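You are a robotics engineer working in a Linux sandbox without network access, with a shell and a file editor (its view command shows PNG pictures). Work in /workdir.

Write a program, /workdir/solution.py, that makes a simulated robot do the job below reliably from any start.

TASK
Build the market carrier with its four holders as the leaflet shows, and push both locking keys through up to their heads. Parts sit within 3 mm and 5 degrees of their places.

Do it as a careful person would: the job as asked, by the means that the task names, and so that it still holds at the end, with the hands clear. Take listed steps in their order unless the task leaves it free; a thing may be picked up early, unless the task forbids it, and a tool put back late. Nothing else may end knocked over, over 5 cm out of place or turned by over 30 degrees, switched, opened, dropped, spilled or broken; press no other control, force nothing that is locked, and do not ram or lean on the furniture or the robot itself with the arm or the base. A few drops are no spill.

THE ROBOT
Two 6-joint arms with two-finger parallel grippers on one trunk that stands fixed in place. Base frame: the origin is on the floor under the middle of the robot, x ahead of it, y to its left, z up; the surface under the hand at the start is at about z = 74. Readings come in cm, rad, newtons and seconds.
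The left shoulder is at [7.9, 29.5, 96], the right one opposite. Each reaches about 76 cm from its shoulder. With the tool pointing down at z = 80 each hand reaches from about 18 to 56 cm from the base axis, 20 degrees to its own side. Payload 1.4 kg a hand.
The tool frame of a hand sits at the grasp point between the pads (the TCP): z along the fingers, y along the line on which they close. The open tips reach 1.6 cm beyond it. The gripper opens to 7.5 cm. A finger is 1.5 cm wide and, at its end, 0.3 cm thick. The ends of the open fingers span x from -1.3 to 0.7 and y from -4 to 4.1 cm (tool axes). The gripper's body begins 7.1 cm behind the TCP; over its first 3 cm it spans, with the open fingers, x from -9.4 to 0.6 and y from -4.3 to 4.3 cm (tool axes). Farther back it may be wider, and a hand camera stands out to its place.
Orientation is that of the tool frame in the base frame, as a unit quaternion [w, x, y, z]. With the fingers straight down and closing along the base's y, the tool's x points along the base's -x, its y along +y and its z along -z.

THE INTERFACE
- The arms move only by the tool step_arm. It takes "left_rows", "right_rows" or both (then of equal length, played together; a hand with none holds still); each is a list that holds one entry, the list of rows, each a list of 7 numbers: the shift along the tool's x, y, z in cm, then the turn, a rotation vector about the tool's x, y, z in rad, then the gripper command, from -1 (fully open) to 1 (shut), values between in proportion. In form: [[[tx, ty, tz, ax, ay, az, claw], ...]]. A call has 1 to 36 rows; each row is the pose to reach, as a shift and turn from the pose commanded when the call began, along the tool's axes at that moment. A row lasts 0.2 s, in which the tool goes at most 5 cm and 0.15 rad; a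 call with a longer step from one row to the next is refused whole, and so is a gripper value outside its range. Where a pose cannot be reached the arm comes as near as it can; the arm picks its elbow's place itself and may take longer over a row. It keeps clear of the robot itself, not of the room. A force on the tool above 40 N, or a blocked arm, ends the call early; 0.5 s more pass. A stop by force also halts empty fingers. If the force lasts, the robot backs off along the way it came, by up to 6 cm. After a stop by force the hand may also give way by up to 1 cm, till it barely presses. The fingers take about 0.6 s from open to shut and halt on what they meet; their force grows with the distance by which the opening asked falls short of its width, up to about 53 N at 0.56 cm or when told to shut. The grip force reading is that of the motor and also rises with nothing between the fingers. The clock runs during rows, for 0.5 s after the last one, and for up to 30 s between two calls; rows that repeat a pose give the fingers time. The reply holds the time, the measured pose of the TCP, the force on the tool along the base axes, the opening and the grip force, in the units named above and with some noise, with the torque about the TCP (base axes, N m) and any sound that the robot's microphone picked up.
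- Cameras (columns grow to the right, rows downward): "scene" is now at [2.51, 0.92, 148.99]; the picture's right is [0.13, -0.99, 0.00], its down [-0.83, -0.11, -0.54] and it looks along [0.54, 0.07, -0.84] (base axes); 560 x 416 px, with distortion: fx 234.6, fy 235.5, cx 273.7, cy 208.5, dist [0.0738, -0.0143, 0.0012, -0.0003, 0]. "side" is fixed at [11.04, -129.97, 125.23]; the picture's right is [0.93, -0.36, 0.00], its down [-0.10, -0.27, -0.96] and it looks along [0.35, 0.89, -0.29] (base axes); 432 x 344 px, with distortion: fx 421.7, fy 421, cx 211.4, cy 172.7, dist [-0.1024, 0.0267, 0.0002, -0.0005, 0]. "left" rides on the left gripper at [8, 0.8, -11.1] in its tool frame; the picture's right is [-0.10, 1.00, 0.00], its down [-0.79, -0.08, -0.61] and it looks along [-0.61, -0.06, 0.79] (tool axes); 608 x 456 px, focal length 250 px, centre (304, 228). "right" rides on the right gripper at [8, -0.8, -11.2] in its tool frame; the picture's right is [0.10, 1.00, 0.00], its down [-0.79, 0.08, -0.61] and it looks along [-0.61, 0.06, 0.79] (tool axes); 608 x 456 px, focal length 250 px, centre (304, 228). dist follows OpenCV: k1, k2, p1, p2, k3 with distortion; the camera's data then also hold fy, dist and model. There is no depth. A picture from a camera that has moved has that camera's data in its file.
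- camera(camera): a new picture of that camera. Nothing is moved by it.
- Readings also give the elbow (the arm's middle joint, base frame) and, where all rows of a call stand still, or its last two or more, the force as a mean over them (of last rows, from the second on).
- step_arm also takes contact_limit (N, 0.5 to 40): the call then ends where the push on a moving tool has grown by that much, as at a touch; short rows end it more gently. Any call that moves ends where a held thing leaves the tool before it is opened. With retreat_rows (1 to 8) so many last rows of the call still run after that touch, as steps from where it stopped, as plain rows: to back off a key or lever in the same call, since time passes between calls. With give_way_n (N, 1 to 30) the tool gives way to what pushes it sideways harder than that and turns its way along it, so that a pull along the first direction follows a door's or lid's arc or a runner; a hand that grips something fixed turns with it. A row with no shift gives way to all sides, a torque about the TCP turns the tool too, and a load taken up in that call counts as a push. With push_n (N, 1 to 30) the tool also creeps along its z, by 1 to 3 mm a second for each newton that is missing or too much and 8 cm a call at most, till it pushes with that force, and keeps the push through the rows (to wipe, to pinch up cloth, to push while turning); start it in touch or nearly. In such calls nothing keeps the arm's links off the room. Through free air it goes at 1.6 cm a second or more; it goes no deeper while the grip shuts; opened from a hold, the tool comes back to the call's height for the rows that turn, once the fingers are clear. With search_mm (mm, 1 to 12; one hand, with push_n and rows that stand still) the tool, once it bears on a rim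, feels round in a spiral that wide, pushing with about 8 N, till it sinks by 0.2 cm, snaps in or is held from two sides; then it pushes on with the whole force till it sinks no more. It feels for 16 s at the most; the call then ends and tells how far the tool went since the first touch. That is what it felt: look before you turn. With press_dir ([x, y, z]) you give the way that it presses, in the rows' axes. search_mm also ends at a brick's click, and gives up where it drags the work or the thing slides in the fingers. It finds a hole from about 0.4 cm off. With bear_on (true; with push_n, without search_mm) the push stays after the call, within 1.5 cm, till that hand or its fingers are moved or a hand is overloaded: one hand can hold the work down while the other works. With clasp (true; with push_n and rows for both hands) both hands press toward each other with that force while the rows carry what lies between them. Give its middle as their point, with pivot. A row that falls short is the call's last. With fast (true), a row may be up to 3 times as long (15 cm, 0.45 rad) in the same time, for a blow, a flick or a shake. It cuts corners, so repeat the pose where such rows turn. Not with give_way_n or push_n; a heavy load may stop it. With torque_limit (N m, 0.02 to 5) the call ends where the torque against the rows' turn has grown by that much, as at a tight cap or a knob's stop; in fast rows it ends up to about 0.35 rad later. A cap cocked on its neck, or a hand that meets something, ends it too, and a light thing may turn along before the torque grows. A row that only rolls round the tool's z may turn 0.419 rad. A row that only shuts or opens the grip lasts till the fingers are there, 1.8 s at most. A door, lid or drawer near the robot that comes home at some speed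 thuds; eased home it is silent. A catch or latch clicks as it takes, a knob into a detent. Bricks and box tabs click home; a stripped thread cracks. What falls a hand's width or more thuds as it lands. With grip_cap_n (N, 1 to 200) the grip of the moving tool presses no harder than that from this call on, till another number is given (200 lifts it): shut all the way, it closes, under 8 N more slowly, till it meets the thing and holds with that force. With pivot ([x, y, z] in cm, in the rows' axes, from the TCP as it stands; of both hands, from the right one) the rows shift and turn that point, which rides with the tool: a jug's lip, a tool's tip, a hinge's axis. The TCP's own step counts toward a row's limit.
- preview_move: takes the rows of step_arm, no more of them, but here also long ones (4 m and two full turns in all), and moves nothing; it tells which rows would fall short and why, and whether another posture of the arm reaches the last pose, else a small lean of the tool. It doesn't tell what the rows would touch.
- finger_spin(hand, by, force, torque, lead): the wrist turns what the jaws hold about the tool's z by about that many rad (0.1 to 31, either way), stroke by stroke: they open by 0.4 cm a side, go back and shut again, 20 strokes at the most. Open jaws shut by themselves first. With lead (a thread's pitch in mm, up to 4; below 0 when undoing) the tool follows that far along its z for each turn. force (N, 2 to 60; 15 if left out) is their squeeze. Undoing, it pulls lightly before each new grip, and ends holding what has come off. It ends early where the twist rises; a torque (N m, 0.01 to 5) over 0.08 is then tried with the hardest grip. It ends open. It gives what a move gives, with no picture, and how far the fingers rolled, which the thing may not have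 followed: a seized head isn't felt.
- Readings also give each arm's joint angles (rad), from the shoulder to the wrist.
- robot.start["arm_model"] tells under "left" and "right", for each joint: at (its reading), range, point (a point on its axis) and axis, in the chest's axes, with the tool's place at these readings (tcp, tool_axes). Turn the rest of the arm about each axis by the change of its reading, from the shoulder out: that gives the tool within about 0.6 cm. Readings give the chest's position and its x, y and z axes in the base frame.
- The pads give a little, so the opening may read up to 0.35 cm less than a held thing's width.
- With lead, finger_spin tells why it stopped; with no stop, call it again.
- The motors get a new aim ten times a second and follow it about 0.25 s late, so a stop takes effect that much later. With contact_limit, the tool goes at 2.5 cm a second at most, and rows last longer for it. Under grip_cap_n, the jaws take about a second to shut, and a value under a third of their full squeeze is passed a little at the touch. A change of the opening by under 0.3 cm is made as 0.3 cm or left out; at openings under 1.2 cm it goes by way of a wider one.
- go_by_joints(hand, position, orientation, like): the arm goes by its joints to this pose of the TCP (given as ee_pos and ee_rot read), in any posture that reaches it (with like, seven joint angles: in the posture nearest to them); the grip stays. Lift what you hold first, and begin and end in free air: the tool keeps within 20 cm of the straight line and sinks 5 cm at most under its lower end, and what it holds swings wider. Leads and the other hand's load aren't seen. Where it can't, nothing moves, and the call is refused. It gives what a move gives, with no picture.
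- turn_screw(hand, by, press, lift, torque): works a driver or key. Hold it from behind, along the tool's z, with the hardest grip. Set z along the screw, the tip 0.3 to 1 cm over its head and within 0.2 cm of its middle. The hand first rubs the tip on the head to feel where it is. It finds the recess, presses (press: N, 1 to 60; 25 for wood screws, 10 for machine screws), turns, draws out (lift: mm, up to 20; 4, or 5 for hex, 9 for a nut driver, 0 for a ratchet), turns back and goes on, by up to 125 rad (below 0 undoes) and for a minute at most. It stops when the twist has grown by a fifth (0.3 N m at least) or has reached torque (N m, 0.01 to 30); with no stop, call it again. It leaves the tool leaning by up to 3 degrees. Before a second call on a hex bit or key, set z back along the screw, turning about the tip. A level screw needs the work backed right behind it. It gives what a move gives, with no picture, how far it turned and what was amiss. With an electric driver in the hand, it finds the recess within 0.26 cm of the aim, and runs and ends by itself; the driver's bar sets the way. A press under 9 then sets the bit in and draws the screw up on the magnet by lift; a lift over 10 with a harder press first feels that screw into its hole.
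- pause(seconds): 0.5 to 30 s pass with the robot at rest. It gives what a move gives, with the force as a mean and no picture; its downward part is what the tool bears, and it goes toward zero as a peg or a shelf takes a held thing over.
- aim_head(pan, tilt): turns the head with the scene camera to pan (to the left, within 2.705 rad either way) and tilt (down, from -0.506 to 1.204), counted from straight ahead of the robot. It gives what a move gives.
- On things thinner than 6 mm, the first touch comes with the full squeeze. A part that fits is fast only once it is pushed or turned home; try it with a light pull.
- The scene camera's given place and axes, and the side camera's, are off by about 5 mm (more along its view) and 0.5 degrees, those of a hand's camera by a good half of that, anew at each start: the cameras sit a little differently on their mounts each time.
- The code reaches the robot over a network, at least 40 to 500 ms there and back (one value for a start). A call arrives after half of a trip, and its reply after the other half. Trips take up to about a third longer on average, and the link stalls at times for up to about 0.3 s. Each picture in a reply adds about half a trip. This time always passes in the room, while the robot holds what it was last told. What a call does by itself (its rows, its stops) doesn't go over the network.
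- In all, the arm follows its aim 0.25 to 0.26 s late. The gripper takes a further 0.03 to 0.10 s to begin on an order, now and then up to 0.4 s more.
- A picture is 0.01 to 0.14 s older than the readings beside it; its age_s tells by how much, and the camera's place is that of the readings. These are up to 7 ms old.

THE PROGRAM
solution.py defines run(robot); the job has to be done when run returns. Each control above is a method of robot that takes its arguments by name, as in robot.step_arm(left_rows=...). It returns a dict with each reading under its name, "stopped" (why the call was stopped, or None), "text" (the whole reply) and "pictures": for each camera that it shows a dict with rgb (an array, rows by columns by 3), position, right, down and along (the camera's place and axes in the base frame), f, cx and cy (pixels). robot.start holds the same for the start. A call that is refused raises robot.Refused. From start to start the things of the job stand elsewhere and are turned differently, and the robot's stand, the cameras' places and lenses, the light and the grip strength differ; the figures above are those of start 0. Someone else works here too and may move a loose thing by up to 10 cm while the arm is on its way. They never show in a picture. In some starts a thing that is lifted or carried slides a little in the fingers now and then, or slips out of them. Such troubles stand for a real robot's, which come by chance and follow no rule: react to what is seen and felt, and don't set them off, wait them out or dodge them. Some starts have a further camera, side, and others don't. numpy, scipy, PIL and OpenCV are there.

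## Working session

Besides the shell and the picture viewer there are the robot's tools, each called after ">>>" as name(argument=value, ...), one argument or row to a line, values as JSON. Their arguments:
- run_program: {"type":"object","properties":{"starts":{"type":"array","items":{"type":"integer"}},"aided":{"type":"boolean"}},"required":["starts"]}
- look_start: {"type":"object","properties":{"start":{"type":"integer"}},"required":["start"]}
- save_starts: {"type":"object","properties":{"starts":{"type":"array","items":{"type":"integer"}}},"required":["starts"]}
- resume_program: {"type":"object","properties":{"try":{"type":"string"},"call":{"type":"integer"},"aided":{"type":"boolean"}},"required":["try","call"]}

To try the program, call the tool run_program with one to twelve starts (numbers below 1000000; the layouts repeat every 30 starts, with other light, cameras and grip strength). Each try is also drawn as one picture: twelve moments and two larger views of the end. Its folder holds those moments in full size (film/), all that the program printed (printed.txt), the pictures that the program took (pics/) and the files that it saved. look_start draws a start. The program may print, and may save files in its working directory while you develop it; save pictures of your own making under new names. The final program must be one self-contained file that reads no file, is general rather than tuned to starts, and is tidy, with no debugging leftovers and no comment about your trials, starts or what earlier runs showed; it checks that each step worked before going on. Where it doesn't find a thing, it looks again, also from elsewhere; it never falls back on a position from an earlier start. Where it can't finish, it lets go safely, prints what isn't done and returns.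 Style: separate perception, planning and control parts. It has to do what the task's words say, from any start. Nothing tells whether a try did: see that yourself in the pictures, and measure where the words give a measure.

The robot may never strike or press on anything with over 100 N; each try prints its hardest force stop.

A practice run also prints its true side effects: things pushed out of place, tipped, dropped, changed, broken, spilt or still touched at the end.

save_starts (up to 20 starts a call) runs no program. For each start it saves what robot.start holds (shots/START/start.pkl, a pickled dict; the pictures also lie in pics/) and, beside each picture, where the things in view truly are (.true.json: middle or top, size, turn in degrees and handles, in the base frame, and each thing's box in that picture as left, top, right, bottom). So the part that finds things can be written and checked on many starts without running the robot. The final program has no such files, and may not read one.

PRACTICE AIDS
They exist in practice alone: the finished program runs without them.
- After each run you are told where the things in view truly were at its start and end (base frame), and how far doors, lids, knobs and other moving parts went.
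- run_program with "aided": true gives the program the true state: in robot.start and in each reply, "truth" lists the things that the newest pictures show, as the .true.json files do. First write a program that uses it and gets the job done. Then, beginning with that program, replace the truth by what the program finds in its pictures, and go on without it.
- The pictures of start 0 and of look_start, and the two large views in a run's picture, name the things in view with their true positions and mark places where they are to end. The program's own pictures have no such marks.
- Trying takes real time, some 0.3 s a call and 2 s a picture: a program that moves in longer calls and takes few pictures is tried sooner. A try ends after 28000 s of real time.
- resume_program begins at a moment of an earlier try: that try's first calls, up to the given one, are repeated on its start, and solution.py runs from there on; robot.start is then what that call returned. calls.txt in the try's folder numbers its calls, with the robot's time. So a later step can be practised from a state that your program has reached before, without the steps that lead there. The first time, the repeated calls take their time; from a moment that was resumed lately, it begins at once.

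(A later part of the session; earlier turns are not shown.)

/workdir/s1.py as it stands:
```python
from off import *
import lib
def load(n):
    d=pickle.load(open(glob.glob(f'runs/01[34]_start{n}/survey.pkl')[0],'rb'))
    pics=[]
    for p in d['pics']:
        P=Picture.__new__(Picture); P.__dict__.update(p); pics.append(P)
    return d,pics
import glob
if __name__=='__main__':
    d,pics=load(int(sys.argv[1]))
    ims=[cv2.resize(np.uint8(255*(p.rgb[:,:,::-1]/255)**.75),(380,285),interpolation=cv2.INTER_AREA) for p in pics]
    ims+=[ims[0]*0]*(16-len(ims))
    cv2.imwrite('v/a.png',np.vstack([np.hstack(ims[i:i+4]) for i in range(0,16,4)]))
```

```bash
cd /workdir && cat src/e1_grasps.py src/e1b_seats.py src/e2_planner.py
```

```text
# ======================================================================================
# Planning: ways to hold the parts
# ======================================================================================

X_AXIS, Y_AXIS = np.eye(3)[:2]


class Grasps:
    """Tool poses in a part's frame, with the width that the fingers meet and a cost for each."""

    def __init__(self, shape, pinches):
        """Each pinch is (point between the pads, closing direction, width, cost)."""
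        poses, widths, costs = [], [], []
        rolls = turn(1, np.arange(24) * np.pi / 12) @ shift(*-PAD_MIDDLE)
        for (point, direction, width, cost), way in itertools.product(pinches, (-1, 1)):
            y = way * unit(direction)
            x = unit(np.cross(y, X_AXIS if abs(y[2]) > 0.9 else UP))
            tools = pose(np.c_[x, y, np.cross(x, y)], point) @ rolls
            spheres = hand_spheres(width + 0.3)[::2]
            gaps = shape.distance(apply(tools, spheres[:, :3]).reshape(-1, 3)).reshape(len(tools), -1) - spheres[:, 3]
            clear = (gaps.min(1) > 0.05) & (gaps[:, -len(PALM) // 2:].min(1) > 0.8)
            poses += list(tools[clear])
            widths += [width] * clear.sum()
            costs += [cost] * clear.sum()
        self.poses, self.widths, self.costs = np.array(poses), np.array(widths), np.array(costs)


def holder_pinches():
    out = []
    for axis, side, along in itertools.product((0, 1), (-1, 1), (-0.7, 0, 0.7)):
        point, normal = np.array([along, along, 13.2]), np.array([0, 0, -(0.081, 0.061)[axis]])
        point[axis], normal[axis] = side * (holder_half(13.2)[axis] - 0.355), side
        out.append((point, normal, 0.71, 0.15 * abs(along)))
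    return out


@functools.cache
def grasps(shape):
    return Grasps(shape, {
        FLOOR: [((u, side * 10.31, 2.05), Y_AXIS, 0.97, 0.3 * abs(u)) for u in (-4, -2, 0, 2, 4) for side in (-1, 1)],
        BLOCK: [((0, 0, z), axis, width, cost + 2 * (z - 2.1)) for z in (2.1, 2.45)
                for axis, width, cost in ((Y_AXIS, 4.4, 0), (X_AXIS, 5.3, 0.1))] + [((0, 0, 1.6), UP, 3.2, 1)],
        LONG: [((k * x, 0, z), Y_AXIS, 0.75, 0.1 * x + cost) for k in (-1, 1) for x in (1.6, 3, 5, 7, 9)
               for z, cost in ((3.7, 0), (1.2, 0.5))] + [((x, 0, 2.4), UP, 4.8, 1) for x in (-6, -2, 2, 6)],
        CROSS: [((x, 0, z), Y_AXIS, 0.74, 0.1 * abs(x) + cost) for x in (-6.5, -4.5, -2.6, 2.6, 4.5, 6.5)
                for z, cost in ((3.0, 0), (1.0, 0.5))] + [((x, 0, 2.0), UP, 4.0, 1) for x in (-6, -2, 2, 6)],
        HOLDER: holder_pinches(),
        UPRIGHT: [((0, y, z), axis, width, 0.05 * abs(z - 13) + cost) for z in (6, 9, 12, 15, 17.8)
                  for y, axis, width, cost in ((0, Y_AXIS, 4.6, 0), (0, X_AXIS, 1.4, 0), (-1.2, X_AXIS, 1.4, 0.1),
                                               (1.2, X_AXIS, 1.4, 0.1))]
                 + [((0, 0, 20.6), Y_AXIS, 2.0, 0.6), ((0, 0, 20.0), X_AXIS, 1.4, 0.6)],
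        BAR: [((x, 0, z), Y_AXIS, 3.4, 0.12 * abs(x) + z - 1.1) for x in np.arange(-8, 9, 2) for z in (1.1, 1.35)]
             + [((x, 0, 0.8), UP, 1.6, 1) for x in (-8, -5, 5, 8)],
        KEY: [((x, 0, z), Y_AXIS, 1.6, z - 1.1) for x in (-1.0, -1.4) for z in (1.1, 1.4)]
             + [((-1.0, 0, 0.9), UP, 1.8, 1), ((1.6, 0, 0.4), Y_AXIS, 0.8, 1.5), ((1.6, 0, 0.4), UP, 0.8, 1.5)],
        CARD: [((x, 0, z), Y_AXIS, 0.2, 0.2 * abs(x) + 0.2 * (z - 2.8)) for x in (-1.8, 0, 1.8) for z in (2.8, 3.9)]
              + [((0, 0, 2.5), UP, 5.0, 2), ((0, 0, 2.5), X_AXIS, 6.0, 2)],
    }[shape])
# ======================================================================================
# Planning: the leaflet's steps, and each part's way into its seat
# ======================================================================================

@dataclasses.dataclass
class Stop:
    """A pose on a part's way into its seat, the force with which it bears there, and its point that does."""

    pose: np.ndarray
    force: tuple = (0, 0, 0)
    point: tuple = (0, 0, 0)


def sampled(stops, step=0.2):
    """Poses, forces and points a row apart along the stops."""
    poses, forces, points = [], [], []
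    for a, b in zip(stops, stops[1:]):
        distance, angle = separation(a.pose, b.pose)
        count = int(max(distance / step, 15 * angle / step, np.linalg.norm(np.subtract(b.force, a.force)) / 1.2)) + 1
        poses += list(blend(a.pose, b.pose, np.arange(1, count + 1) / count))
        forces += list(np.linspace(a.force, b.force, count + 1)[1:])
        points += list(np.linspace(a.point, b.point, count + 1)[1:])
    return np.array(poses), np.array(forces), np.array(points)


class Seat:
    """A part's place in the floor's frame. Its ways in are given in the frame of that place.

    The part engages over the depth. From the approach it goes to the first stop of a way, where it is
    lined up by sight, and then along the way. A turn counts there like a shift at the lever's end.
    """

    HOVER = 0.4

    def __init__(self, shape, place, depth, approach, inward=-UP, tip=(0, 0, 0), lever=3.0):
        self.shape, self.place, self.depth, self.inward = shape, place, depth, inward
        self.approach, self.tip, self.lever = shift(*approach), tip, lever
        self.mouth = shift(*-inward * (depth + self.HOVER))
        self.thing = None

    def ways(self):
        return [[Stop(self.mouth, point=self.tip), Stop(EYE), Stop(EYE, 4 * self.inward)]]


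class Socket(Seat):
    """A close fit with sharp edges, for a peg of these half sizes.

    The peg dips one corner into the hole, slides till that corner meets the walls, and is set upright.
    """

    def __init__(self, shape, place, depth, approach, half, tilts, insets, pushes, corners=CORNERS, lever=3.0):
        super().__init__(shape, place, depth, approach, lever=lever)
        self.half, self.tilts, self.insets = np.array(half), np.radians(tilts), np.array(insets)
        self.pushes, self.corners = np.array(pushes), np.array(corners)

    def way(self, signs):
        corner = np.r_[self.half * signs, 0]
        low = self.depth - ((2 * self.half - self.insets) * np.sin(self.tilts)).min() - 0.15

        def stop(share, aside, height, push, down):
            about_y, about_x = share * self.tilts * signs
            lean = shift(*corner + (*aside * signs, height)) @ turn(1, about_y) @ turn(0, -about_x) @ shift(*-corner)
            return Stop(lean, (*push * self.pushes * signs, -down), share * corner)

        return [stop(1, -self.insets, self.depth + self.HOVER, 0, 0), stop(1, -self.insets, low, 0, 0),
                stop(1, -self.insets, low, 0, 2), stop(1, 0.1, low - 0.1, 1, 2), stop(0.5, 0.1, low / 2 - 0.1, 1, 2),
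                stop(0, 0.1, 0, 0.7, 3), stop(0, 0, 0, 0, 5)]

    def ways(self):
        return [self.way(signs) for signs in self.corners]


BAR_LEVEL = 19.58
BAR_TOP = BAR_LEVEL + 1.6


def leaflet_steps(far):
    """The seats, step by step; far is the side of the floor's y that lies away from the robot."""
    quarters = [(i, j * far) for j in (1, -1) for i in (-1, 1)]
    ends = [turn(2, 0), HALF_TURN]
    return [
        [Socket(BLOCK, shift(i * SEAT_U, j * SEAT_V, 0.8), 1.0, (0, 0, 3), (1.5, 1.5), (6, 6), (0.4, 0.4), (2, 2))
         for i, j in quarters],
        [Socket(LONG, shift(0, k * far * GROOVE_V, 1.0), 0.8, (0, 0, 4.5), (10.6, 0.375), (3.5, 12), (0.4, 0.33), (3, 1.5), lever=8)
         for k in (1, 0, -1)],
        [Seat(CROSS, turn(2, np.pi / 2, (0, 0, FLOOR_TOP)), 4.0, (0, 0, 6), lever=8)],
        [Seat(HOLDER, shift(i * SEAT_U, j * SEAT_V, FLOOR_TOP), 2.2, (i * 0.7, j * 0.7, 6)) for i, j in quarters],
        [Socket(UPRIGHT, end @ shift(MORTISE_U, 0, 0.58), 1.22, (1.8, 0, 3), (0.7, 1.5), (8, 5), (0.4, 0.4), (2, 2),
                [(1, -1), (1, 1)]) for end in ends],
        [Seat(BAR, shift(z=BAR_LEVEL), 3.7, (0, 0, 6), lever=10)],
        [Seat(KEY, end @ shift(MORTISE_U - 0.7, 0, BAR_TOP + 0.03), 2.85, (-4, 0, 2), X_AXIS, (2.85, 0, 0.4))
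         for end in ends],
        [Socket(CARD, shift(z=BAR_TOP - 1), 1.0, (0, 0, 3), (3.0, 0.1), (6, 12), (0.35, 0.13), (1.5, 1))]]
# ======================================================================================
# Planning: where to look from, how to hold a part, and where to put it by
# ======================================================================================

PARKED = np.array([0, -0.6, 1.9, 0.7, np.pi / 2, 0])
TAKING_PLAY, LEAVING_PLAY, LIFT = 1.5, 0.9, 3.5


@dataclasses.dataclass
class Hold:
    """How a hand takes a thing: the grasp on the thing's twin, and the shift from which the hand comes to it."""

    thing: Thing
    hand: str
    twin: np.ndarray
    grasp: np.ndarray
    width: float
    cost: float
    coming: np.ndarray = None


def opening(width, play):
    return float(np.clip(width + play, 1.3, FULL_GAP))


def surroundings(middle):
    """The table with this middle, and the walls and the shelf that stand just beyond its edges."""
    (near, right), (far, left) = middle - TABLE_HALF, middle + TABLE_HALF
    return [span(near, far, right, left, 60, TABLE_TOP), span(-40, far + 20, left + 1, left + 20, 0, 200),
            span(far + 1, far + 20, right, left, 0, 200), span(middle[0] - 9, far, right - 30, right - 3, 0, 200)]


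def timed(space, path):
    """Postures along the path, one to a row: slow at its ends, at its corners and where it is tight."""
    q = np.vstack([path[0]] + [between(a, b, 0.5)[1:] for a, b in zip(path, path[1:])])
    along = np.r_[0, np.cumsum(travel(q[:-1], q[1:]))]
    speed = np.interp(along, along[::4], np.clip(0.7 + 1.2 * space.gaps(q[::4]), 1.0, 5.0))
    for corner in path:
        speed[travel(q, corner).argmin()] = 1.5
    speed[[0, -1]] = 1.0
    speed = np.sqrt((speed ** 2 + 2.0 * np.abs(along[:, None] - along)).min(1))
    time = np.r_[0, np.cumsum(np.diff(along) / speed[1:])]
    rows = np.linspace(0, time[-1], int(time[-1]) + 2)[1:]
    return np.transpose([np.interp(rows, time, column) for column in q.T])


class Planner:
    def __init__(self, scene, lenses):
        self.scene, self.lenses, self.rng = scene, lenses, np.random.default_rng(2)
        self.room = [span(14, 110, -70, 70, 60, TABLE_TOP), span(0, 110, 48, 70, 0, 200), span(35, 110, -70, -49, 0, 200)]
        self.unexplored = [span(14, 110, -70, 70, 60, 100.5)]

    def boxes(self, without=()):
        """The room, and the things that aren't in a hand or left out."""
        return self.room + self.unexplored + [
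            (self.scene.pose(thing) @ T, half) for thing in self.scene.known()
            if thing not in without and thing.parent not in SIDE for T, half in thing.shape.boxes]

    def space(self, hand, gap, without=(), other_q=None):
        """The room for one arm and its load, with the other arm as it stands or at other_q."""
        other = OTHER[hand]
        links = self.scene.arms[other].links(self.scene.postures[other][0] if other_q is None else other_q)
        robot = TRUNK + [(link @ T, half) for link, boxes in zip(links, LIMB_BOXES) for T, half in boxes]
        load, beside = self.scene.held(hand), self.scene.held(other)
        if beside is not None and beside not in without:
            robot += [(links[3] @ beside.local @ T, half) for T, half in beside.shape.boxes]
        spheres = load and np.c_[apply(load.local, load.shape.spheres[:, :3]), load.shape.spheres[:, 3]]
        return Space(self.scene.arms[hand], self.boxes(without), robot, gap, spheres)

    def viewpoints(self, hand, target, side, distance, scatter, strictness=4.0):
        """Clear postures whose camera sees the target from about that side and distance, the best first."""
        count, model = 1500, self.scene.arms[hand]
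        sides = unit(unit(side) + scatter * self.rng.normal(size=(count, 3)))
        distances = distance * self.rng.uniform(0.85, 1.3, count)
        rays = unit(self.rng.uniform((-0.45, -0.55, 1), (0.45, -0.25, 1), (count, 3)))
        aiming = unit(rays - sides) * np.pi
        cameras = (from_vector(np.c_[target + sides * distances[:, None], aiming])
                   @ from_vector(np.c_[0 * rays, rays * self.rng.uniform(-np.pi, np.pi, (count, 1))]))
        q = model.solve(cameras @ inverse(model.seat()))
        margins = limit_margin(q)
        costs = strictness * (1 - sides @ unit(side)) + distances / distance - np.minimum(margins, 0.4)
        chosen = np.flatnonzero(margins > 0.12)
        chosen = chosen[np.argsort(costs[chosen])[:300]]
        if not len(chosen):
            return q[:0]
        gaps = self.space(hand, self.scene.postures[hand][2]).gaps(q[chosen], 2.5)
        costs = costs[chosen] - 0.3 * gaps + travel(q[chosen], self.scene.postures[hand][0]) / 300
        return q[chosen[np.argsort(costs)[gaps[np.argsort(costs)] > 1.2]]]

    def rate(self, hand, thing, poses, play, wanted=None):
        """The cost of each grasp for taking the thing through these poses, with the fingers opened by play at the first."""
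        options = grasps(thing.shape)
        costs = np.full(len(options.costs), np.inf)
        tools = np.array(poses)[:, None] @ options.poses
        tools[:, [] if wanted is None else ~wanted] = np.nan
        q = self.scene.arms[hand].solve(tools)
        margins = limit_margin(q).min(0)
        usable = margins > 0.08
        for width in np.unique(options.widths[usable]):
            chosen = np.flatnonzero(usable & (options.widths == width))
            gaps = self.space(hand, opening(width, play), [thing], PARKED).gaps(q[0, chosen], 1.5, False)
            shut = self.space(hand, width, [thing], PARKED)
            for row in q[1:]:
                gaps[gaps > 0.12] = np.minimum(gaps[gaps > 0.12], shut.gaps(row[chosen[gaps > 0.12]], 1.5, False))
            chosen, gaps = chosen[gaps > 0.12], gaps[gaps > 0.12]
            costs[chosen] = 0.15 / gaps + 0.12 / margins[chosen]
        return costs

    def retreat(self, hand, thing, T, grasp, gap):
        """A straight shift that takes the open hand clear of the thing at T, or None."""
        tool, model = T @ grasp, self.scene.arms[hand]
        space, spheres = self.space(hand, gap, [thing], PARKED), hand_spheres(gap)
        own = Obstacles([(T @ box, half) for box, half in thing.shape.boxes])
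        back, up = -tool[:3, 2], unit(UP - tool[:3, 1] * tool[2, 1])
        for direction in (back, unit(back + up), up):
            shifts = turn(2, np.zeros(20), np.outer(np.arange(1, 21) * 0.5, direction))
            around = space.gaps(model.solve(shifts @ tool), 1.5, False)
            free = np.flatnonzero(np.minimum(own.gaps(shifts @ tool, spheres), around + 0.3) > 1.0)
            if len(free) and around[:free[0]].min(initial=1) > 0.1:
                passing = apply(inverse(T) @ shifts[:free[0] + 1] @ tool, spheres[:, :3])
                if all((thing.shape.distance(points) - spheres[:, 3]).min() > 0.05 for points in passing):
                    return shifts[free[0]]
        return None

    def taking(self, hand, thing, T, wanted=None):
        """Costs of the grasps (columns) for lifting the thing from T, for each of its twins (rows)."""
        return np.array([self.rate(hand, thing, [T @ twin, shift(z=LIFT) @ T @ twin], TAKING_PLAY, wanted)
                         for twin in thing.shape.twins])

    def giving(self, hand, thing, seat, T):
        """Costs of the grasps for fitting the thing into the seat at T."""
        return (self.rate(hand, thing, [T, T @ seat.mouth, T @ seat.approach], LEAVING_PLAY)
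                + grasps(thing.shape).costs)

    def hold(self, thing, costs, goals):
        """The cheapest of the grasps {hand: costs} that the hand can come to and go from, or None."""
        options, T = grasps(thing.shape), self.scene.pose(thing)
        ranked = sorted((cost, hand, *index) for hand, table in costs.items()
                        for index, cost in np.ndenumerate(table) if cost < np.inf)
        for cost, hand, twin, i in ranked[:25]:
            hold = Hold(thing, hand, thing.shape.twins[twin], options.poses[i], options.widths[i], cost)
            hold.coming = self.retreat(hand, thing, T @ hold.twin, hold.grasp, opening(hold.width, TAKING_PLAY))
            if hold.coming is not None and all(
                    self.retreat(hand, thing, goal, hold.grasp, opening(hold.width, LEAVING_PLAY)) is not None for goal in goals):
                return hold
        return None

    def direct(self, thing, seat, T, give):
        """A hold that takes the thing from where it is into the seat at T, or None."""
        here = self.scene.pose(thing)
        return self.hold(thing, {hand: costs + self.taking(hand, thing, here, costs < np.inf)
                                 for hand, costs in give.items()}, [T])

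    def spots(self, thing, reserved):
        """Poses at which the thing could rest on the table, well clear of all else."""
        count, shape = 2500, thing.shape
        places = np.c_[self.rng.uniform((22, -50), (60, 50), (count, 2)), np.full(count, TABLE_TOP)]
        rests = np.array(shape.stable)[self.rng.integers(len(shape.stable), size=count)]
        poses = turn(2, self.rng.uniform(-np.pi, np.pi, count), places) @ rests
        table, half = self.room[0]
        inside = (np.abs(apply(poses, cuboid(*np.c_[shape.low, shape.high])) - table[:3, 3])[..., :2] < half[:2] - 1).all((1, 2))
        gaps = Obstacles(self.boxes([thing])[1:] + reserved).gaps(poses[inside], shape.spheres, 5.0)
        return poses[inside][np.argsort(-gaps, kind="stable")[:(gaps > 1.3).sum()]]

    def by_way_of_table(self, thing, give, reserved=()):
        """A hold and a spot to put the thing down at, from which one of the given grasps can take it on."""
        here, options, found = self.scene.pose(thing), grasps(thing.shape), []
        take = {hand: self.taking(hand, thing, here) + options.costs for hand in SIDE}
        for spot in self.spots(thing, list(reserved))[:150]:
            onward = min((costs + self.taking(hand, thing, spot, costs < np.inf)).min() for hand, costs in give.items())
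            if onward < np.inf:
                costs = {hand: table + 1.5 * onward + self.rate(hand, thing, [spot, shift(z=LIFT) @ spot], LEAVING_PLAY,
                                                                table.min(0) < np.inf) for hand, table in take.items()}
                hold = self.hold(thing, costs, [spot])
                found += [(hold, spot)] if hold else []
            if len(found) >= 12:
                break
        if not found:
            raise Trouble(f"no way to move the {thing.name}")
        return min(found, key=lambda item: item[0].cost)

    def ranked_ways(self, hold, seat, T):
        """The ways into the seat at T that are in reach, the roomiest first."""
        space, rated = self.space(hold.hand, hold.width, [hold.thing]), []
        for way in seat.ways():
            q = space.model.solve(T @ np.array([stop.pose for stop in way]) @ inverse(hold.thing.local))
            if limit_margin(q).min() > 0.04:
                rated.append((min(space.gaps(q, 1.0, False).min(), 5 * limit_margin(q).min()), way))
        if not rated:
            raise Trouble(f"the {hold.thing.name}'s seat is out of reach")
        return [way for _, way in sorted(rated, key=lambda item: -item[0])]

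    def lookouts(self, hold, T):
        """Postures from which the free hand sees the held thing at T well and from another side, the best first."""
        scene, thing, hand = self.scene, hold.thing, OTHER[hold.hand]
        working = scene.arms[hold.hand].solve(T @ inverse(thing.local))
        target = apply(T, thing.shape.middle * (1, 1, 0.6))
        other_side = unit(apply(T @ inverse(thing.local), scene.arms[hold.hand].seat()[:3, 3]) - target)
        views = self.viewpoints(hand, target, (-0.5, 0.6 * SIDE[hand], 0.7), 19 + 0.5 * thing.shape.radius, 0.55, 0.0)
        if len(views):
            views = views[self.space(hand, 0, [], working).gaps(views) > 2.5][:25]
        merits = []
        for q in views:
            picture = self.lenses[hand]
            picture.postures = {hand: (q, 0.0, 0.0), hold.hand: (working, 0.0, hold.width)}
            screens = scene.screens(picture)
            seen = [len(scene.sight(picture, t, screens)) for t in (thing, scene.things[0])]
            side = unit(scene.camera(picture)[:3, 3] - target)
            merits.append(seen[0] * min(seen[1] + 20, 120) * np.linalg.norm(np.cross(side, other_side)))
        return views[np.argsort(merits)[::-1]]
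```

```bash
cd /workdir && cat src/f0_arm.py src/g0_survey.py
```

```text
# ======================================================================================
# Control: driving the arms
# ======================================================================================

class Trouble(Exception):
    """A move or a step did not work out; the message says which."""


def read_pose(reply, hand):
    w, x, y, z = reply[hand + "_ee_rot"]
    return pose(Rotation.from_quat([x, y, z, w]).as_matrix(), reply[hand + "_ee_pos"])


class Friction:
    """How far each joint comes to rest short of its command, learned from the moves so far."""

    def __init__(self):
        self.weights = 1e-3 * np.array([(5.5, 0, 0), (4, 2, 0), (10, 1, -0.7), (14, 0, 0), (15, 0, 0), (13, 0, 0)])
        self.covariance = np.tile(np.diag(np.array([5e-3, 1e-3, 0.7e-3]) ** 2), (6, 1, 1))

    @staticmethod
    def features(q, way):
        torques = gravity_torques(q)
        return np.stack([way, way * np.abs(torques), torques], -1)

    def lag(self, q, way):
        return (self.features(q, way) * self.weights).sum(-1)

    def learn(self, q, way, lag):
        features = self.features(q, way) * (np.abs(way) > 0.95)[:, None]
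        reach = np.einsum("jab,jb->ja", self.covariance, features)
        gain = reach / ((reach * features).sum(1) + 4.5e-3 ** 2)[:, None]
        self.weights += gain * np.clip(lag - self.lag(q, way), -0.015, 0.015)[:, None]
        self.covariance -= gain[:, :, None] * reach[:, None]


class Arm:
    """One arm. It is commanded in motor angles, which go to the robot as rows of tool poses.

    The joints are springs with friction, so each command leads the posture that it is meant to give.
    """

    STIFFNESS = np.array([80.0, 80.0, 80.0, 20.0, 20.0, 20.0])
    SUBSETS = np.array(list(itertools.product((0.0, 1.0), repeat=6)))

    def __init__(self, rig, hand, reply):
        self.rig, self.hand, self.side = rig, hand, SIDE[hand]
        self.aim = read_pose(reply, hand)
        self.q, self.drive, self.way = joint_angles(self.side, self.aim), np.zeros(6), np.zeros(6)
        self.friction = Friction()
        self.read(reply)
        self.opening = self.gap

    def read(self, reply):
        self.reading = read_pose(reply, self.hand)
        q = joint_angles(self.side, self.reading)
        self.drive = np.clip(self.drive + np.where(np.abs(q - self.q) > 0.0015, (q - self.q) / 0.0025, 0), -1, 1)
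        self.q, self.gap = q, reply[self.hand + "_finger_gap"]
        self.force = np.array(reply[self.hand + "_contact_force"])

    @property
    def model(self):
        return self.rig.scene.arms[self.hand]

    @property
    def command(self):
        return joint_angles(self.side, self.aim)

    def tool(self):
        return self.model.tool(self.q, self.drive)

    def jacobian(self, q, point):
        """Shift of a point that rides on the tool, and the tool's turn (rows), for each joint (columns)."""
        return adjoint(shift(*-point)) @ self.model.twists(q)

    def flexure(self, q, point, force):
        """How far the commands have to lead for the tool to exert this force at the point."""
        return self.jacobian(q, point)[:3].T @ force / 100 / self.STIFFNESS

    def load_flexure(self, q):
        load = self.rig.scene.held(self.hand)
        if load is None:
            return np.zeros(6)
        return self.flexure(q, apply(self.model.tool(q) @ load.local, load.shape.middle), UP * load.shape.weight)

    def lag(self, q, way):
        return self.friction.lag(q, way) + self.load_flexure(q)

    def play(self, postures, **options):
        """Command these motor angles, one to a row."""
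        poses = [self.aim]
        for T in link_poses(self.side, np.clip(postures, Q_LOW + 0.01, Q_HIGH - 0.01))[3]:
            distance, angle = separation(poses[-1], T)
            count = int(max(distance / 4.8, angle / 0.145)) + 1
            poses += list(blend(poses[-1], T, np.arange(1, count + 1) / count))
        claw = np.clip(1 - 2 * self.opening / FULL_GAP, -1, 1)
        for first in range(1, len(poses), 36):
            batch = np.array(poses[first:first + 36])
            rows = np.c_[to_vector(inverse(self.aim) @ batch), np.full(len(batch), claw)]
            reply = self.rig.robot.step_arm(**{self.hand + "_rows": [rows.tolist()]}, **options)
            self.aim = batch[-1]
            self.rig.note(reply)
            if reply["stopped"] or any("out of reach" in key for key in reply):
                self.aim, self.way = self.reading, np.zeros(6)
                raise Trouble(f"the {self.hand} arm was stopped: {reply['stopped'] or 'out of reach'}")

    def commands(self, postures):
        """Commands that take the joints through these motor angles, and the way that each goes last."""
        rest, way, out = self.q, self.way, []
        surplus = np.clip(self.command - rest - self.lag(rest, way), -0.008, 0.008) * np.abs(way)
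        for q in postures:
            step = np.where(np.abs(q - rest) > 0.0012, q - rest, 0)
            surplus = surplus * (step * way >= 0) * np.exp(-np.abs(step) / 0.1)
            rest, way = rest + step, np.where(step, np.sign(step), way)
            out.append(rest + self.lag(rest, way) + surplus)
        return np.array(out), way

    def follow(self, postures, **options):
        """Pass through these motor angles and come to rest."""
        start = self.q
        commands, self.way = self.commands(postures)
        self.play(np.vstack([commands, commands[-1:]]), **options)
        if len(postures) > 3 and self.rig.scene.held(self.hand) is None:
            moving = np.abs(postures[-1] - postures[-3]) > 0.005
            self.friction.learn(self.q, self.way * moving * (travel(start, self.q) > 10), self.command - self.q)

    def postures(self, tools):
        """Motor angles for a run of tool poses, with the joints' play taken up as they go."""
        q = self.model.solve(tools, self.drive)
        if limit_margin(q).min() < 0:
            raise Trouble(f"a pose is out of the {self.hand} arm's reach")
        steps = np.diff(np.vstack([self.q, q]), axis=0) / 0.0025
        drives = list(itertools.accumulate(steps, lambda drive, step: np.clip(drive + step, -1, 1), initial=self.drive))
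        return self.model.solve(tools, np.array(drives[1:]))

    def glide(self, *stops, step=0.6, **options):
        """Take the tool on straight lines through these poses."""
        self.follow(self.postures(lines([self.tool(), *stops], step)), **options)

    def bear(self, tools, points, forces):
        """Take the tool through these poses while it exerts the forces at the points."""
        postures = self.postures(tools)
        commands, self.way = self.commands(postures)
        commands += [self.flexure(*row) for row in zip(postures, points, forces)]
        self.play(np.vstack([commands, commands[-1:]]))

    def settle(self, target, point, tolerance=0.1, lever=3.0, rounds=5):
        """Nudge the joints till the tool is at the target, above all at the point. Returns the miss.

        A joint that breaks loose jumps a little, so each round moves only those that promise a gain.
        """
        weights = np.array([1, 1, 0.4, lever, lever, lever])
        for done in range(rounds + 1):
            miss = weights * to_vector(shift(*-point) @ target @ inverse(self.tool()) @ shift(*point))
            if np.linalg.norm(miss) < tolerance or done == rounds:
                break
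            rows = weights[:, None] * self.jacobian(self.q, point)
            parts = rows * self.SUBSETS[:, None]
            steps = np.linalg.solve(parts.transpose(0, 2, 1) @ parts + 2 * np.eye(6), (miss @ parts)[..., None])[..., 0]
            scatter = self.SUBSETS * 0.002 * np.linalg.norm(rows, axis=0)
            best = np.argmin(((miss - steps @ rows.T) ** 2).sum(1) + (scatter ** 2).sum(1))
            if best == 0:
                break
            step = steps[best]
            back = (step * self.way <= 0) & (self.SUBSETS[best] > 0)
            self.way = np.where(back, np.sign(step), self.way)
            goal = np.where(back, self.q + self.lag(self.q, self.way), self.command)
            self.play([goal + step - self.model.errors[ArmModel.PLAY] * back * (self.way - self.drive)] * 2)
        return np.linalg.norm(miss)

    def relax(self):
        """Stay as it is, without bearing on anything."""
        self.way = np.zeros(6)
        self.play([self.q + self.lag(self.q, self.way)] * 2)

    def set_opening(self, opening, **options):
        self.opening = opening
        self.play([self.command] * 4, **options)


class Rig:
    """The robot, and what its cameras have told about the scene."""

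    def __init__(self, robot):
        self.robot = robot
        start = robot.start
        self.arms = {hand: Arm(self, hand, start) for hand in SIDE}
        self.lenses = {hand: Picture(hand, start["pictures"][hand], None) for hand in SIDE}
        seats = {hand: inverse(arm.reading) @ self.lenses[hand].given for hand, arm in self.arms.items()}
        self.scene = Scene(seats, self.postures())

    def postures(self):
        return {hand: (arm.q, arm.drive, arm.gap) for hand, arm in self.arms.items()}

    def note(self, reply=None):
        for arm in self.arms.values():
            if reply is not None:
                arm.read(reply)
        self.scene.moved(self.postures())

    def photo(self, camera):
        return Picture(camera, self.robot.camera(camera=camera)["pictures"][camera], self.postures())
# ======================================================================================
# The job: moving about and getting to know the table
# ======================================================================================

class Explorer:
    """Moves the arms through free air and looks at things."""

    def __init__(self, robot):
        self.rig = Rig(robot)
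        self.scene, self.arms = self.rig.scene, self.rig.arms
        self.planner = Planner(self.scene, self.rig.lenses)
        self.stock = Stock(self.scene)
        self.floor = self.stock.floor

    def go(self, hand, q, without=()):
        """Take the arm to these motor angles on a clear path."""
        arm = self.arms[hand]
        space = self.planner.space(hand, max(arm.gap, arm.opening), without)
        path = find_path(space, arm.q, q, self.planner.rng)
        if path is None:
            raise Trouble(f"no clear path for the {hand} arm")
        arm.follow(timed(space, path))

    def park(self, hand):
        if travel(self.arms[hand].q, PARKED) > 3:
            self.go(hand, PARKED)

    def look(self, camera):
        picture = self.rig.photo(camera)
        self.scene.observe(picture)
        return picture

    def look_from(self, hand, target, side, distance):
        """A picture of the target from about that side, or None where the camera can't get there."""
        for scatter in (0.15, 0.4):
            for q in self.planner.viewpoints(hand, np.asarray(target, float), side, distance, scatter)[:2]:
                with contextlib.suppress(Trouble):
                    self.go(hand, q)
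                    return self.look(hand)
        return None

    def find_floor(self):
        for hand, arm in self.arms.items():
            arm.follow(np.linspace(arm.q, arm.q - (0, 0.4, 0, 0, 0, 0), 9)[1:])
            arm.opening = 0
        for hand in SIDE:
            self.park(hand)
        for pan, tilt in ((0, 0.95), (0.15, 0.85), (-0.15, 1.05)):
            self.rig.note(self.rig.robot.aim_head(pan=pan, tilt=tilt))
            picture = self.rig.photo("scene")
            if self.stock.find_floor(picture):
                return picture
        raise Trouble("the carrier floor is nowhere to be seen")

    def tour(self):
        """Pictures from high above: of the floor from several sides, then of the table's ends."""
        middle, pictures = self.scene.pose(self.floor)[:3, 3], []
        for hand, side in SIDE.items():
            for offset, way, distance in [((0, 0), (-0.2, 0.3), 42), ((-5, 0), (-0.7, 0), 42), ((-10, 8), (0.2, 0.3), 40),
                                          ((-12, 30), (0.3, -0.3), 42), ((5, 30), (-0.6, -0.4), 44),
                                          ((12, 38), (-0.3, -0.1), 40), ((-18, 35), (0, 0), 40)]:
                target = middle + (offset[0], side * offset[1], 0)
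                pictures.append(self.look_from(hand, target, (way[0], side * way[1], 1), distance))
            self.park(hand)
        return [picture for picture in pictures if picture is not None]

    def survey(self):
        pictures = [self.find_floor(), *self.tour()]
        self.scene.review(pictures)
        self.stock.find_furniture(pictures)
        self.stock.take(pictures)
        self.planner.room = surroundings(self.stock.table) + [(self.stock.leaflet @ T, half) for T, half in LEAFLET.boxes]
        self.planner.unexplored = []

    def find_again(self, thing):
        """Look for a thing that is no longer where it was, there first and then all over the table."""
        last, middle = self.scene.pose(thing)[:3, 3], self.scene.pose(self.floor)[:3, 3]
        hand = "left" if last[1] > 0 else "right"
        thing.local, pictures = None, [self.look("scene")]
        for side in ((-0.3, 0, 1), (0.2, 0.5, 1), (0.2, -0.5, 1)):
            pictures.append(self.look_from(hand, (*last[:2], TABLE_TOP), side, 36))
        pictures = [picture for picture in pictures if picture is not None]
        self.stock.find_loose(self.stock.finder(pictures), thing.shape, thing.shape.rests)
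        if not thing.known:
            raise Trouble(f"the {thing.name} can't be found")
```

```bash
cd /workdir && cat src/g1_handling.py src/g2_job.py dev.py m2.py
```

```text
# ======================================================================================
# The job: taking, setting down and fitting one part
# ======================================================================================

IN_HAND = np.array([0.15, 0.03, 0.15, 0.02, 0.03, 0.02])
SEATED = np.array([0.04, 0.04, 0.03, 0.008, 0.008, 0.008])


class Handler(Explorer):
    def watch(self, hold, *others):
        """Look at a held thing, which may have slid in the fingers; with these other cameras too."""
        thing, arm = hold.thing, self.arms[hold.hand]
        if abs(arm.gap - hold.width + 0.1) > 0.45:
            raise Trouble(f"the {thing.name} has left the fingers")
        self.scene.loosen(thing, SLIP, self.scene.pads(hold.hand))
        for camera in (hold.hand, *others):
            self.look(camera)

    def grip(self, hold, play=TAKING_PLAY):
        """Bring the hand to the thing by sight, and shut it."""
        thing, hand, arm = hold.thing, hold.hand, self.arms[hold.hand]

        def target():
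            return self.scene.pose(thing) @ hold.twin @ hold.grasp

        self.park(OTHER[hand])
        arm.opening = opening(hold.width, play)
        self.go(hand, arm.model.solve(hold.coming @ target()))
        if thing.parent is None:
            self.scene.loosen(thing, lying(0.2, 0.2 / thing.shape.radius))
        if thing not in self.look(hand).fits:
            self.find_again(thing)
            raise Trouble(f"the {thing.name} had been moved")
        arm.glide(hold.coming @ target())
        arm.settle(hold.coming @ target(), apply(hold.coming @ target(), PAD_MIDDLE), 0.15, rounds=3)
        arm.glide(target())
        arm.settle(target(), apply(target(), PAD_MIDDLE), 0.15, rounds=2)
        arm.set_opening(0)
        if abs(arm.gap - hold.width + 0.15) > 0.4:
            raise Trouble(f"the fingers missed the {thing.name}")

    def pick(self, hold):
        self.grip(hold)
        thing, arm = hold.thing, self.arms[hold.hand]
        self.scene.put(thing, hold.hand, arm.tool() @ inverse(hold.grasp), IN_HAND, self.scene.pads(hold.hand))
        arm.glide(shift(z=LIFT) @ arm.tool())
        self.watch(hold)

    def tool_for(self, thing, T):
        return T @ inverse(thing.local)

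    def let_go(self, hold, parent, T, spreads):
        """Open the fingers and draw them off the thing, which stays at about T."""
        thing, hand, arm = hold.thing, hold.hand, self.arms[hold.hand]
        gap = opening(hold.width, LEAVING_PLAY)
        going = self.planner.retreat(hand, thing, self.scene.pose(thing), inverse(thing.local), gap)
        arm.relax()
        self.scene.put(thing, parent, T, spreads, T)
        arm.set_opening(gap)
        arm.glide((hold.coming if going is None else going) @ arm.tool())
        return thing in self.look(hand).fits

    def set_down(self, hold, spot):
        thing, arm = hold.thing, self.arms[hold.hand]
        self.go(hold.hand, arm.model.solve(self.tool_for(thing, shift(z=LIFT) @ spot)))
        self.watch(hold)
        above = self.tool_for(thing, shift(z=0.5) @ spot)
        arm.glide(above)
        arm.settle(above, spot[:3, 3], 0.1, thing.shape.radius, 3)
        arm.glide(shift(z=-0.7) @ above, step=0.3)
        self.let_go(hold, None, spot, np.full(6, 0.02) + lying(0.2, 0.03))

    def seat_pose(self, seat):
        return self.scene.pose(self.floor) @ seat.place

    def post_lookout(self, hold, T):
        """Bring the free hand's camera to where it sees the held thing at T. Returns the cameras that now do."""
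        for q in self.planner.lookouts(hold, T)[:3]:
            with contextlib.suppress(Trouble):
                self.go(OTHER[hold.hand], q)
                return [OTHER[hold.hand]]
        return ["scene"]

    def line_up(self, hold, seat, stop, cameras):
        """Bring the held thing to the start of its way in, by sight."""
        thing, arm = hold.thing, self.arms[hold.hand]
        arm.glide(self.tool_for(thing, self.seat_pose(seat) @ stop.pose))
        for _ in range(3):
            self.watch(hold, *cameras)
            goal, before = self.seat_pose(seat) @ stop.pose, arm.q
            arm.settle(self.tool_for(thing, goal), apply(goal, stop.point), lever=seat.lever)
            if travel(before, arm.q) < 1.0:
                break

    def work_in(self, hold, seat, stops):
        poses, forces, points = sampled(stops)
        poses = self.seat_pose(seat) @ poses
        self.arms[hold.hand].bear(self.tool_for(hold.thing, poses), [apply(T, p) for T, p in zip(poses, points)],
                                  forces @ self.seat_pose(seat)[:3, :3].T)
        self.scene.loosen(self.floor, lying(0.05, 0.004))
        self.scene.loosen(hold.thing, SLIP, self.scene.pads(hold.hand))

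    def offset(self, thing, seat):
        return inverse(self.seat_pose(seat)) @ self.scene.pose(thing)

    def standing_out(self, thing, seat):
        """How far the thing's outermost corner is from home."""
        corners = cuboid(*np.c_[thing.shape.low, thing.shape.high][:2], [0])
        return ((corners - apply(self.offset(thing, seat), corners)) @ seat.inward).max()

    def wiggle(self, hold, seat):
        """Press the thing in while a sideways push goes round and round, ever stronger."""
        here = self.offset(hold.thing, seat)
        across = unit(np.cross(seat.inward, Y_AXIS))
        stops = [Stop(here)]
        for angle in np.arange(16) * np.pi / 3:
            aside = (across * np.cos(angle) + Y_AXIS * np.sin(angle)) * min(1.0, 0.4 + angle / 12)
            stops.append(Stop(shift(*0.25 * aside + 0.1 * seat.inward) @ blend(here, pose(pos=here[:3, 3] * np.abs(seat.inward)), 0.7),
                              2.5 * aside + 3 * seat.inward))
        self.work_in(hold, seat, stops + [Stop(EYE, 5 * seat.inward)])

    def insert(self, hold, seat):
        thing, hand, arm = hold.thing, hold.hand, self.arms[hold.hand]
        self.go(hand, arm.model.solve(self.tool_for(thing, self.seat_pose(seat) @ seat.approach)))
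        cameras = self.post_lookout(hold, self.seat_pose(seat) @ seat.mouth)
        self.watch(hold, *cameras)
        for way in itertools.islice(itertools.cycle(self.planner.ranked_ways(hold, seat, self.seat_pose(seat))), 4):
            self.line_up(hold, seat, way[0], cameras)
            self.work_in(hold, seat, way)
            for wiggles in range(3):
                self.watch(hold, *cameras)
                if self.standing_out(thing, seat) < 0.22:
                    return self.let_go(hold, self.floor, self.seat_pose(seat), SEATED)
                if wiggles < 2:
                    self.wiggle(hold, seat)
            arm.relax()
            arm.glide(self.tool_for(thing, self.scene.pose(thing) @ shift(*-seat.inward * seat.depth)),
                      self.tool_for(thing, self.seat_pose(seat) @ seat.approach))
        raise Trouble(f"the {thing.name} won't go into its seat")
# ======================================================================================
# The job: the leaflet's steps
# ======================================================================================

class Builder(Handler):
    WORKPLACE = 45.0

    def steps(self):
        return leaflet_steps(np.sign(self.scene.pose(self.floor)[0, 1]))

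    def loose(self, shape):
        return [t for t in self.scene.known(shape) if t.parent is not self.floor]

    def fill(self, seat):
        T = self.seat_pose(seat)
        things = self.loose(seat.shape)
        give = {hand: self.planner.giving(hand, things[0], seat, T) for hand in SIDE}
        holds = [hold for thing in things for hold in [self.planner.direct(thing, seat, T, give)] if hold]
        if not holds:
            hold, spot = self.planner.by_way_of_table(things[0], give)
            self.pick(hold)
            self.set_down(hold, spot)
            return
        hold = min(holds, key=lambda h: h.cost)
        self.pick(hold)
        self.insert(hold, seat)
        seat.thing = hold.thing
import pickle,time,traceback,os
np.set_printoptions(suppress=True,linewidth=200,precision=2)
LOG=[]; NP=[0]
class Spy:
    def __init__(s,r): s.r=r; s.start=r.start; s.Refused=r.Refused; s.truth=r.start.get('truth'); s.t=0; s.n=0
    def __getattr__(s,k):
        def f(**kw):
            rep=getattr(s.r,k)(**kw); s.n+=1
            if rep.get('truth'): s.truth=rep['truth']
            s.t=rep.get('t',s.t)
            if k=='step_arm':
                extra={a:b for a,b in rep.items() if not a.startswith(('left_','right_','chest','head')) and 'allow a turn' not in a and a not in('t','text','pictures','truth','stopped')}
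                if extra or rep['stopped']: print('    !',s.n,rep['stopped'],extra)
            return rep
        return f
def fmt(T):
    v=to_vector(T); return '[%5.1f %5.1f %5.1f mm %5.1f %5.1f %5.1f d]'%(*v[:3]*10,*np.degrees(v[3:]))
def overlay(sc,pic,name):
    s=2; im=cv2.resize(pic.rgb[:,:,::-1],None,fx=s,fy=s,interpolation=cv2.INTER_CUBIC); im=np.uint8(255*(im/255)**.75); scr=sc.screens(pic)
    for t in sc.known():
        si=sc.sight(pic,t,scr)
        for u in si.traced(EYE)[0]: cv2.circle(im,tuple(np.int32(((u+.5)*s-.5)*16)),14,(0,255,0) if t in pic.fits else (255,0,255),-1,cv2.LINE_AA,4)
    cv2.imwrite(name,im,[cv2.IMWRITE_JPEG_QUALITY,85])
def hook(cls,name,before=None,after=None):
    f=getattr(cls,name)
    def g(s,*a,**k):
        if before: before(s,*a,**k)
        r=f(s,*a,**k)
        if after: after(s,r,*a,**k)
        return r
    setattr(cls,name,g)
CUR={}
def fmt(T):
    v=to_vector(T); return '[%.1f %.1f %.1f|%.1f %.1f %.1f]'%(*v[:3]*10,*np.degrees(v[3:]))
def state(x,tag,force=False):
    if 'seat' not in CUR: return
    h,seat=CUR['hold'],CUR['seat']; arm=x.arms[h.hand]
    print('    %s #%d'%(tag,x.rig.robot.n),fmt(x.offset(h.thing,seat)),'F%s'%arm.force.round() if force else '')
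def a_look(x,pic,cam):
    if x.planner.unexplored: return
    NP[0]+=1; overlay(x.scene,pic,'o%03d.jpg'%NP[0]); th=x.scene.held('left') or x.scene.held('right') or (CUR['hold'].thing if 'hold' in CUR else None)
    g=lambda t:'%d/%d'%(pic.fits[t].hits,pic.fits[t].count) if t in pic.fits else '-'
    CUR['pic']='o%d%s %s fl %s'%(NP[0],cam[0],g(th) if th else '',g(x.floor))
    state(x,CUR['pic'])
def b_pick(x,hold):
    CUR.clear(); CUR['x']=x; T=x.scene.pose(hold.thing)@hold.twin@hold.grasp
    print('PICK #%d t%.0f'%(x.rig.robot.n,x.rig.robot.t),hold.thing.name,T[:3,3].round(1),hold.hand,'c%.2f w%.1f'%(hold.cost,hold.width),apply(hold.grasp,PAD_MIDDLE).round(1),'z',T[:3,2].round(1))
def a_pick(x,r,hold): print('    held',fmt(inverse(shift(*PAD_MIDDLE))@hold.thing.local@hold.grasp@shift(*PAD_MIDDLE)),'gap',x.arms[hold.hand].gap,CUR.get('pic'))
def b_insert(x,hold,seat): CUR.update(hold=hold,seat=seat); print('  INSERT',seat.place[:3,3].round(1),'z',(x.seat_pose(seat)@hold.grasp)[:3,2].round(1))
def a_insert(x,r,hold,seat):
    tr=x.rig.robot.truth or []
    m=apply(x.scene.pose(hold.thing),hold.thing.shape.middle); c=[t for t in tr if np.linalg.norm(m-t['centre'])<2.5 and t['name'].split()[-1]==hold.thing.name.split()[-1]]
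    print('    END',r,*((c[0]['centre'],c[0]['yaw'],c[0]['tilt'],c[0]['foot_top_z']) if c else ()))
    CUR.pop('seat')
hook(Explorer,'look',after=a_look); hook(Handler,'pick',b_pick,a_pick); hook(Handler,'insert',b_insert,a_insert)
hook(Handler,'work_in',lambda x,*a:state(x,'start'),lambda x,*a:state(x,'worked',True))
def a_play(arm,r,*a,**k): LOG.append((arm.rig.robot.n,arm.hand,arm.command,arm.q,arm.way,arm.force,arm.gap,getattr(arm.rig.scene.held(arm.hand),'name',None)))
hook(Arm,'play',after=a_play)
def run(robot):
    x=Builder(Spy(robot)); x.survey(); print('missing',[t.name for t in x.stock.missing()])
    try:
        for step in x.steps():
            for seat in step:
                for _ in range(3):
                    try:
                        if seat.thing is None: x.fill(seat)
                    except Trouble as e:
                        print('TROUBLE',e)
                        if any(x.scene.held(h) for h in SIDE): return
        for h in SIDE: x.park(h)
    finally: pickle.dump(LOG,open('log.pkl','wb'))
```

```bash
cd /workdir && mkdir -p bak && cp -r src bak/src_022 && cat p1.py p3.py s2.py | head -90; ls v | head -50; ls runs | tail -3; ls runs/022_start12 | head; tail -5 runs/022_start12/calls.txt | cut -c1-300
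```

```text
# planning-only check on a surveyed scene
from s2 import *
import os
def scene_of(n):
    f=f'v/scene{n}.pkl'
    if not os.path.exists(f):
        sc,st,pics,d=replay(n)
        pickle.dump(dict(seats=d['seats'],poses=[sc.pose(t) for t in sc.things],table=st.table,leaflet=st.leaflet),open(f,'wb'))
    d=pickle.load(open(f,'rb'))
    sc=Scene(d['seats'],{h:(PARKED,np.zeros(6),0) for h in SIDE}); st=Stock(sc)
    for t,T in zip(sc.things,d['poses']): sc.put(t,None,T,lying(.1,.01))
    st.table,st.leaflet=d['table'],d['leaflet']
    pl=Planner(sc,None); pl.room=surroundings(st.table)+[(st.leaflet@T,h) for T,h in LEAFLET.boxes]; pl.unexplored=[]
    return sc,st,pl
def gdesc(h,T):
    t=T@h.grasp; return '%s c%.2f w%.1f at%s z%s'%(h.hand[0],h.cost,h.width,apply(h.grasp,PAD_MIDDLE).round(1),t[:3,2].round(1))
if __name__=='__main__':
  for n in sys.argv[1:]:
    sc,st,pl=scene_of(int(n)); F=sc.pose(st.floor); print(n,desc(F))
    for step in leaflet_steps(np.sign(F[0,1])):
        for seat in step:
            t0=time.time(); T=F@seat.place; things=[t for t in sc.known(seat.shape) if t.parent is not st.floor]
            give={h:pl.giving(h,things[0],seat,T) for h in SIDE}
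            holds=[h for t in things for h in [pl.direct(t,seat,T,give)] if h]
            if holds: h=min(holds,key=lambda h:h.cost); txt=gdesc(h,T); th=h.thing
            else:
                th=things[0]
                try: h,spot=pl.by_way_of_table(th,give); txt='VIA '+desc(spot)+gdesc(h,spot)
                except Trouble as e: txt=str(e)
            print('  %-13s %s give %s direct %d %s %.1fs'%(th.name,seat.place[:2,3].round(),[int((g<9).sum()) for g in give.values()],len(holds),txt,time.time()-t0))
            sc.put(th,st.floor,T,SEATED)
from p1 import *
def why(sc,pl,t,h):
    T=sc.pose(t); G=grasps(t.shape); rows=[]
    for tw in t.shape.twins:
        tools=T@tw@G.poses; q=sc.arms[h].solve(tools); m=limit_margin(q)
        for i in np.flatnonzero(m>.08):
            sp=pl.space(h,opening(G.widths[i],TAKING_PLAY),[t],PARKED); L=sp.model.links(q[i:i+1]); B=pl.boxes([t]); tb=Obstacles(B[:1]); ob=Obstacles(B[1:])
            g=dict(ft=tb.gaps(L[3],sp.fingers)[0],fo=ob.gaps(L[3],sp.fingers)[0],pt=tb.gaps(L[3],grown(PALM,.4))[0],po=ob.gaps(L[3],grown(PALM,.4))[0],
                   lo=min(sp.things.gaps(a,grown(s,.8))[0] for a,s in zip(L,LIMB_SPHERES)),
                   rb=min(sp.robot.gaps(a,grown(s,1.2))[0] for a,s in zip(L[1:],LIMB_SPHERES[1:]+[PALM])),own=Obstacles(LIMB_BOXES[0]).gaps(inverse(L[0])@L[3],grown(PALM,.5))[0])
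            rows.append((sum(min(v-.12,0) for v in g.values()),'w%.1f z%s x%s m%.2f '%(G.widths[i],tools[i,:3,2].round(1),tools[i,:3,0].round(1),m[i])+' '.join('%s%.1f'%(k,v) for k,v in g.items() if v<.12)))
    print(t.name,T[:2,3].round(),round(np.degrees(heading(T))),h)
    for r in sorted(rows,reverse=True)[:3]: print('    ',r[1])
if __name__=='__main__':
  for n,x,y in [(2,69,43),(2,23,38),(2,19,14),(2,19,22),(3,50,52),(12,22,-12),(14,72,26),(14,67,17),(20,63,39),(26,34,31),(26,35,42)]:
    sc,st,pl=scene_of(n); t=min(sc.things,key=lambda t:np.linalg.norm(sc.pose(t)[:2,3]-(x,y))); print(n,end=' '); why(sc,pl,t,'left' if y>0 else 'right')
from s1 import *
KN={'carrier floor':FLOOR,'long divider':LONG,'cross divider':CROSS,'carrier upright':UPRIGHT,'locking key':KEY,'handle bar':BAR,'stall card':CARD,'seat block':BLOCK,'market holder':HOLDER}
def report(sc,truth,short=True):
    out=[]
    for t in sc.things:
        if not t.known: out.append(f'{t.name}:MISSING'); continue
        T=sc.pose(t); m=apply(T,t.shape.middle)
        c=[(np.linalg.norm(m-x['centre']),x) for x in truth if KN.get(x['name']) is t.shape]
        d,x=min(c,key=lambda a:a[0]) if c else (99,None)
        if d<3: out.append('%s %.2f/%.1f(%d)'%(t.name.split()[-1][:4],np.linalg.norm((m-x['centre'])[:2]),np.degrees(wrap(heading(T)-np.radians(x['yaw']),2*np.pi/len(t.shape.twins))),t.seen))
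        else: out.append('%s @%.0f,%.0f(%d)'%(t.name.split()[-1][:4],m[0],m[1],t.seen))
    print('  '.join(out))
def replay(n):
    d,pics=load(n)
    sc=Scene(d['seats'],pics[0].postures); st=Stock(sc)
    for p in pics: p.pose=p.given
    t0=time.time(); st.find_floor(pics[0]); t1=time.time()
    for p in pics[1:]: sc.moved(p.postures); sc.observe(p)
    t2=time.time()
    sc.review(pics)
    t3=time.time()
    st.find_furniture(pics); t4=time.time()
    st.take(pics); t5=time.time()
    print(n,'times',np.diff([t0,t1,t2,t3,t4,t5]).round(1),'table',(st.table-sc.pose(st.floor)[:2,3]).round(1),'leaflet',desc(inverse(shift(*sc.pose(st.floor)[:3,3]))@st.leaflet))
    report(sc,d['truth'])
    return sc,st,pics,d
if __name__=='__main__':
    for n in sys.argv[1:]: replay(int(n))
C.pkl
a.jpg
a.png
b.png
b12.pkl
b3.pkl
c.png
d.png
o1.txt
o2.txt
scene0.pkl
scene12.pkl
scene14.pkl
scene2.pkl
scene20.pkl
scene26.pkl
scene3.pkl
scene9.pkl
021_start3
021_start9
022_start12
calls.txt
film
film.png
log.pkl
o001.jpg
o002.jpg
o003.jpg
o004.jpg
o005.jpg
o006.jpg
621 1213.0 s step_arm
622 1213.1 s camera
623 1213.6 s camera
624 1215.0 s step_arm
625 1217.6 s step_arm
```

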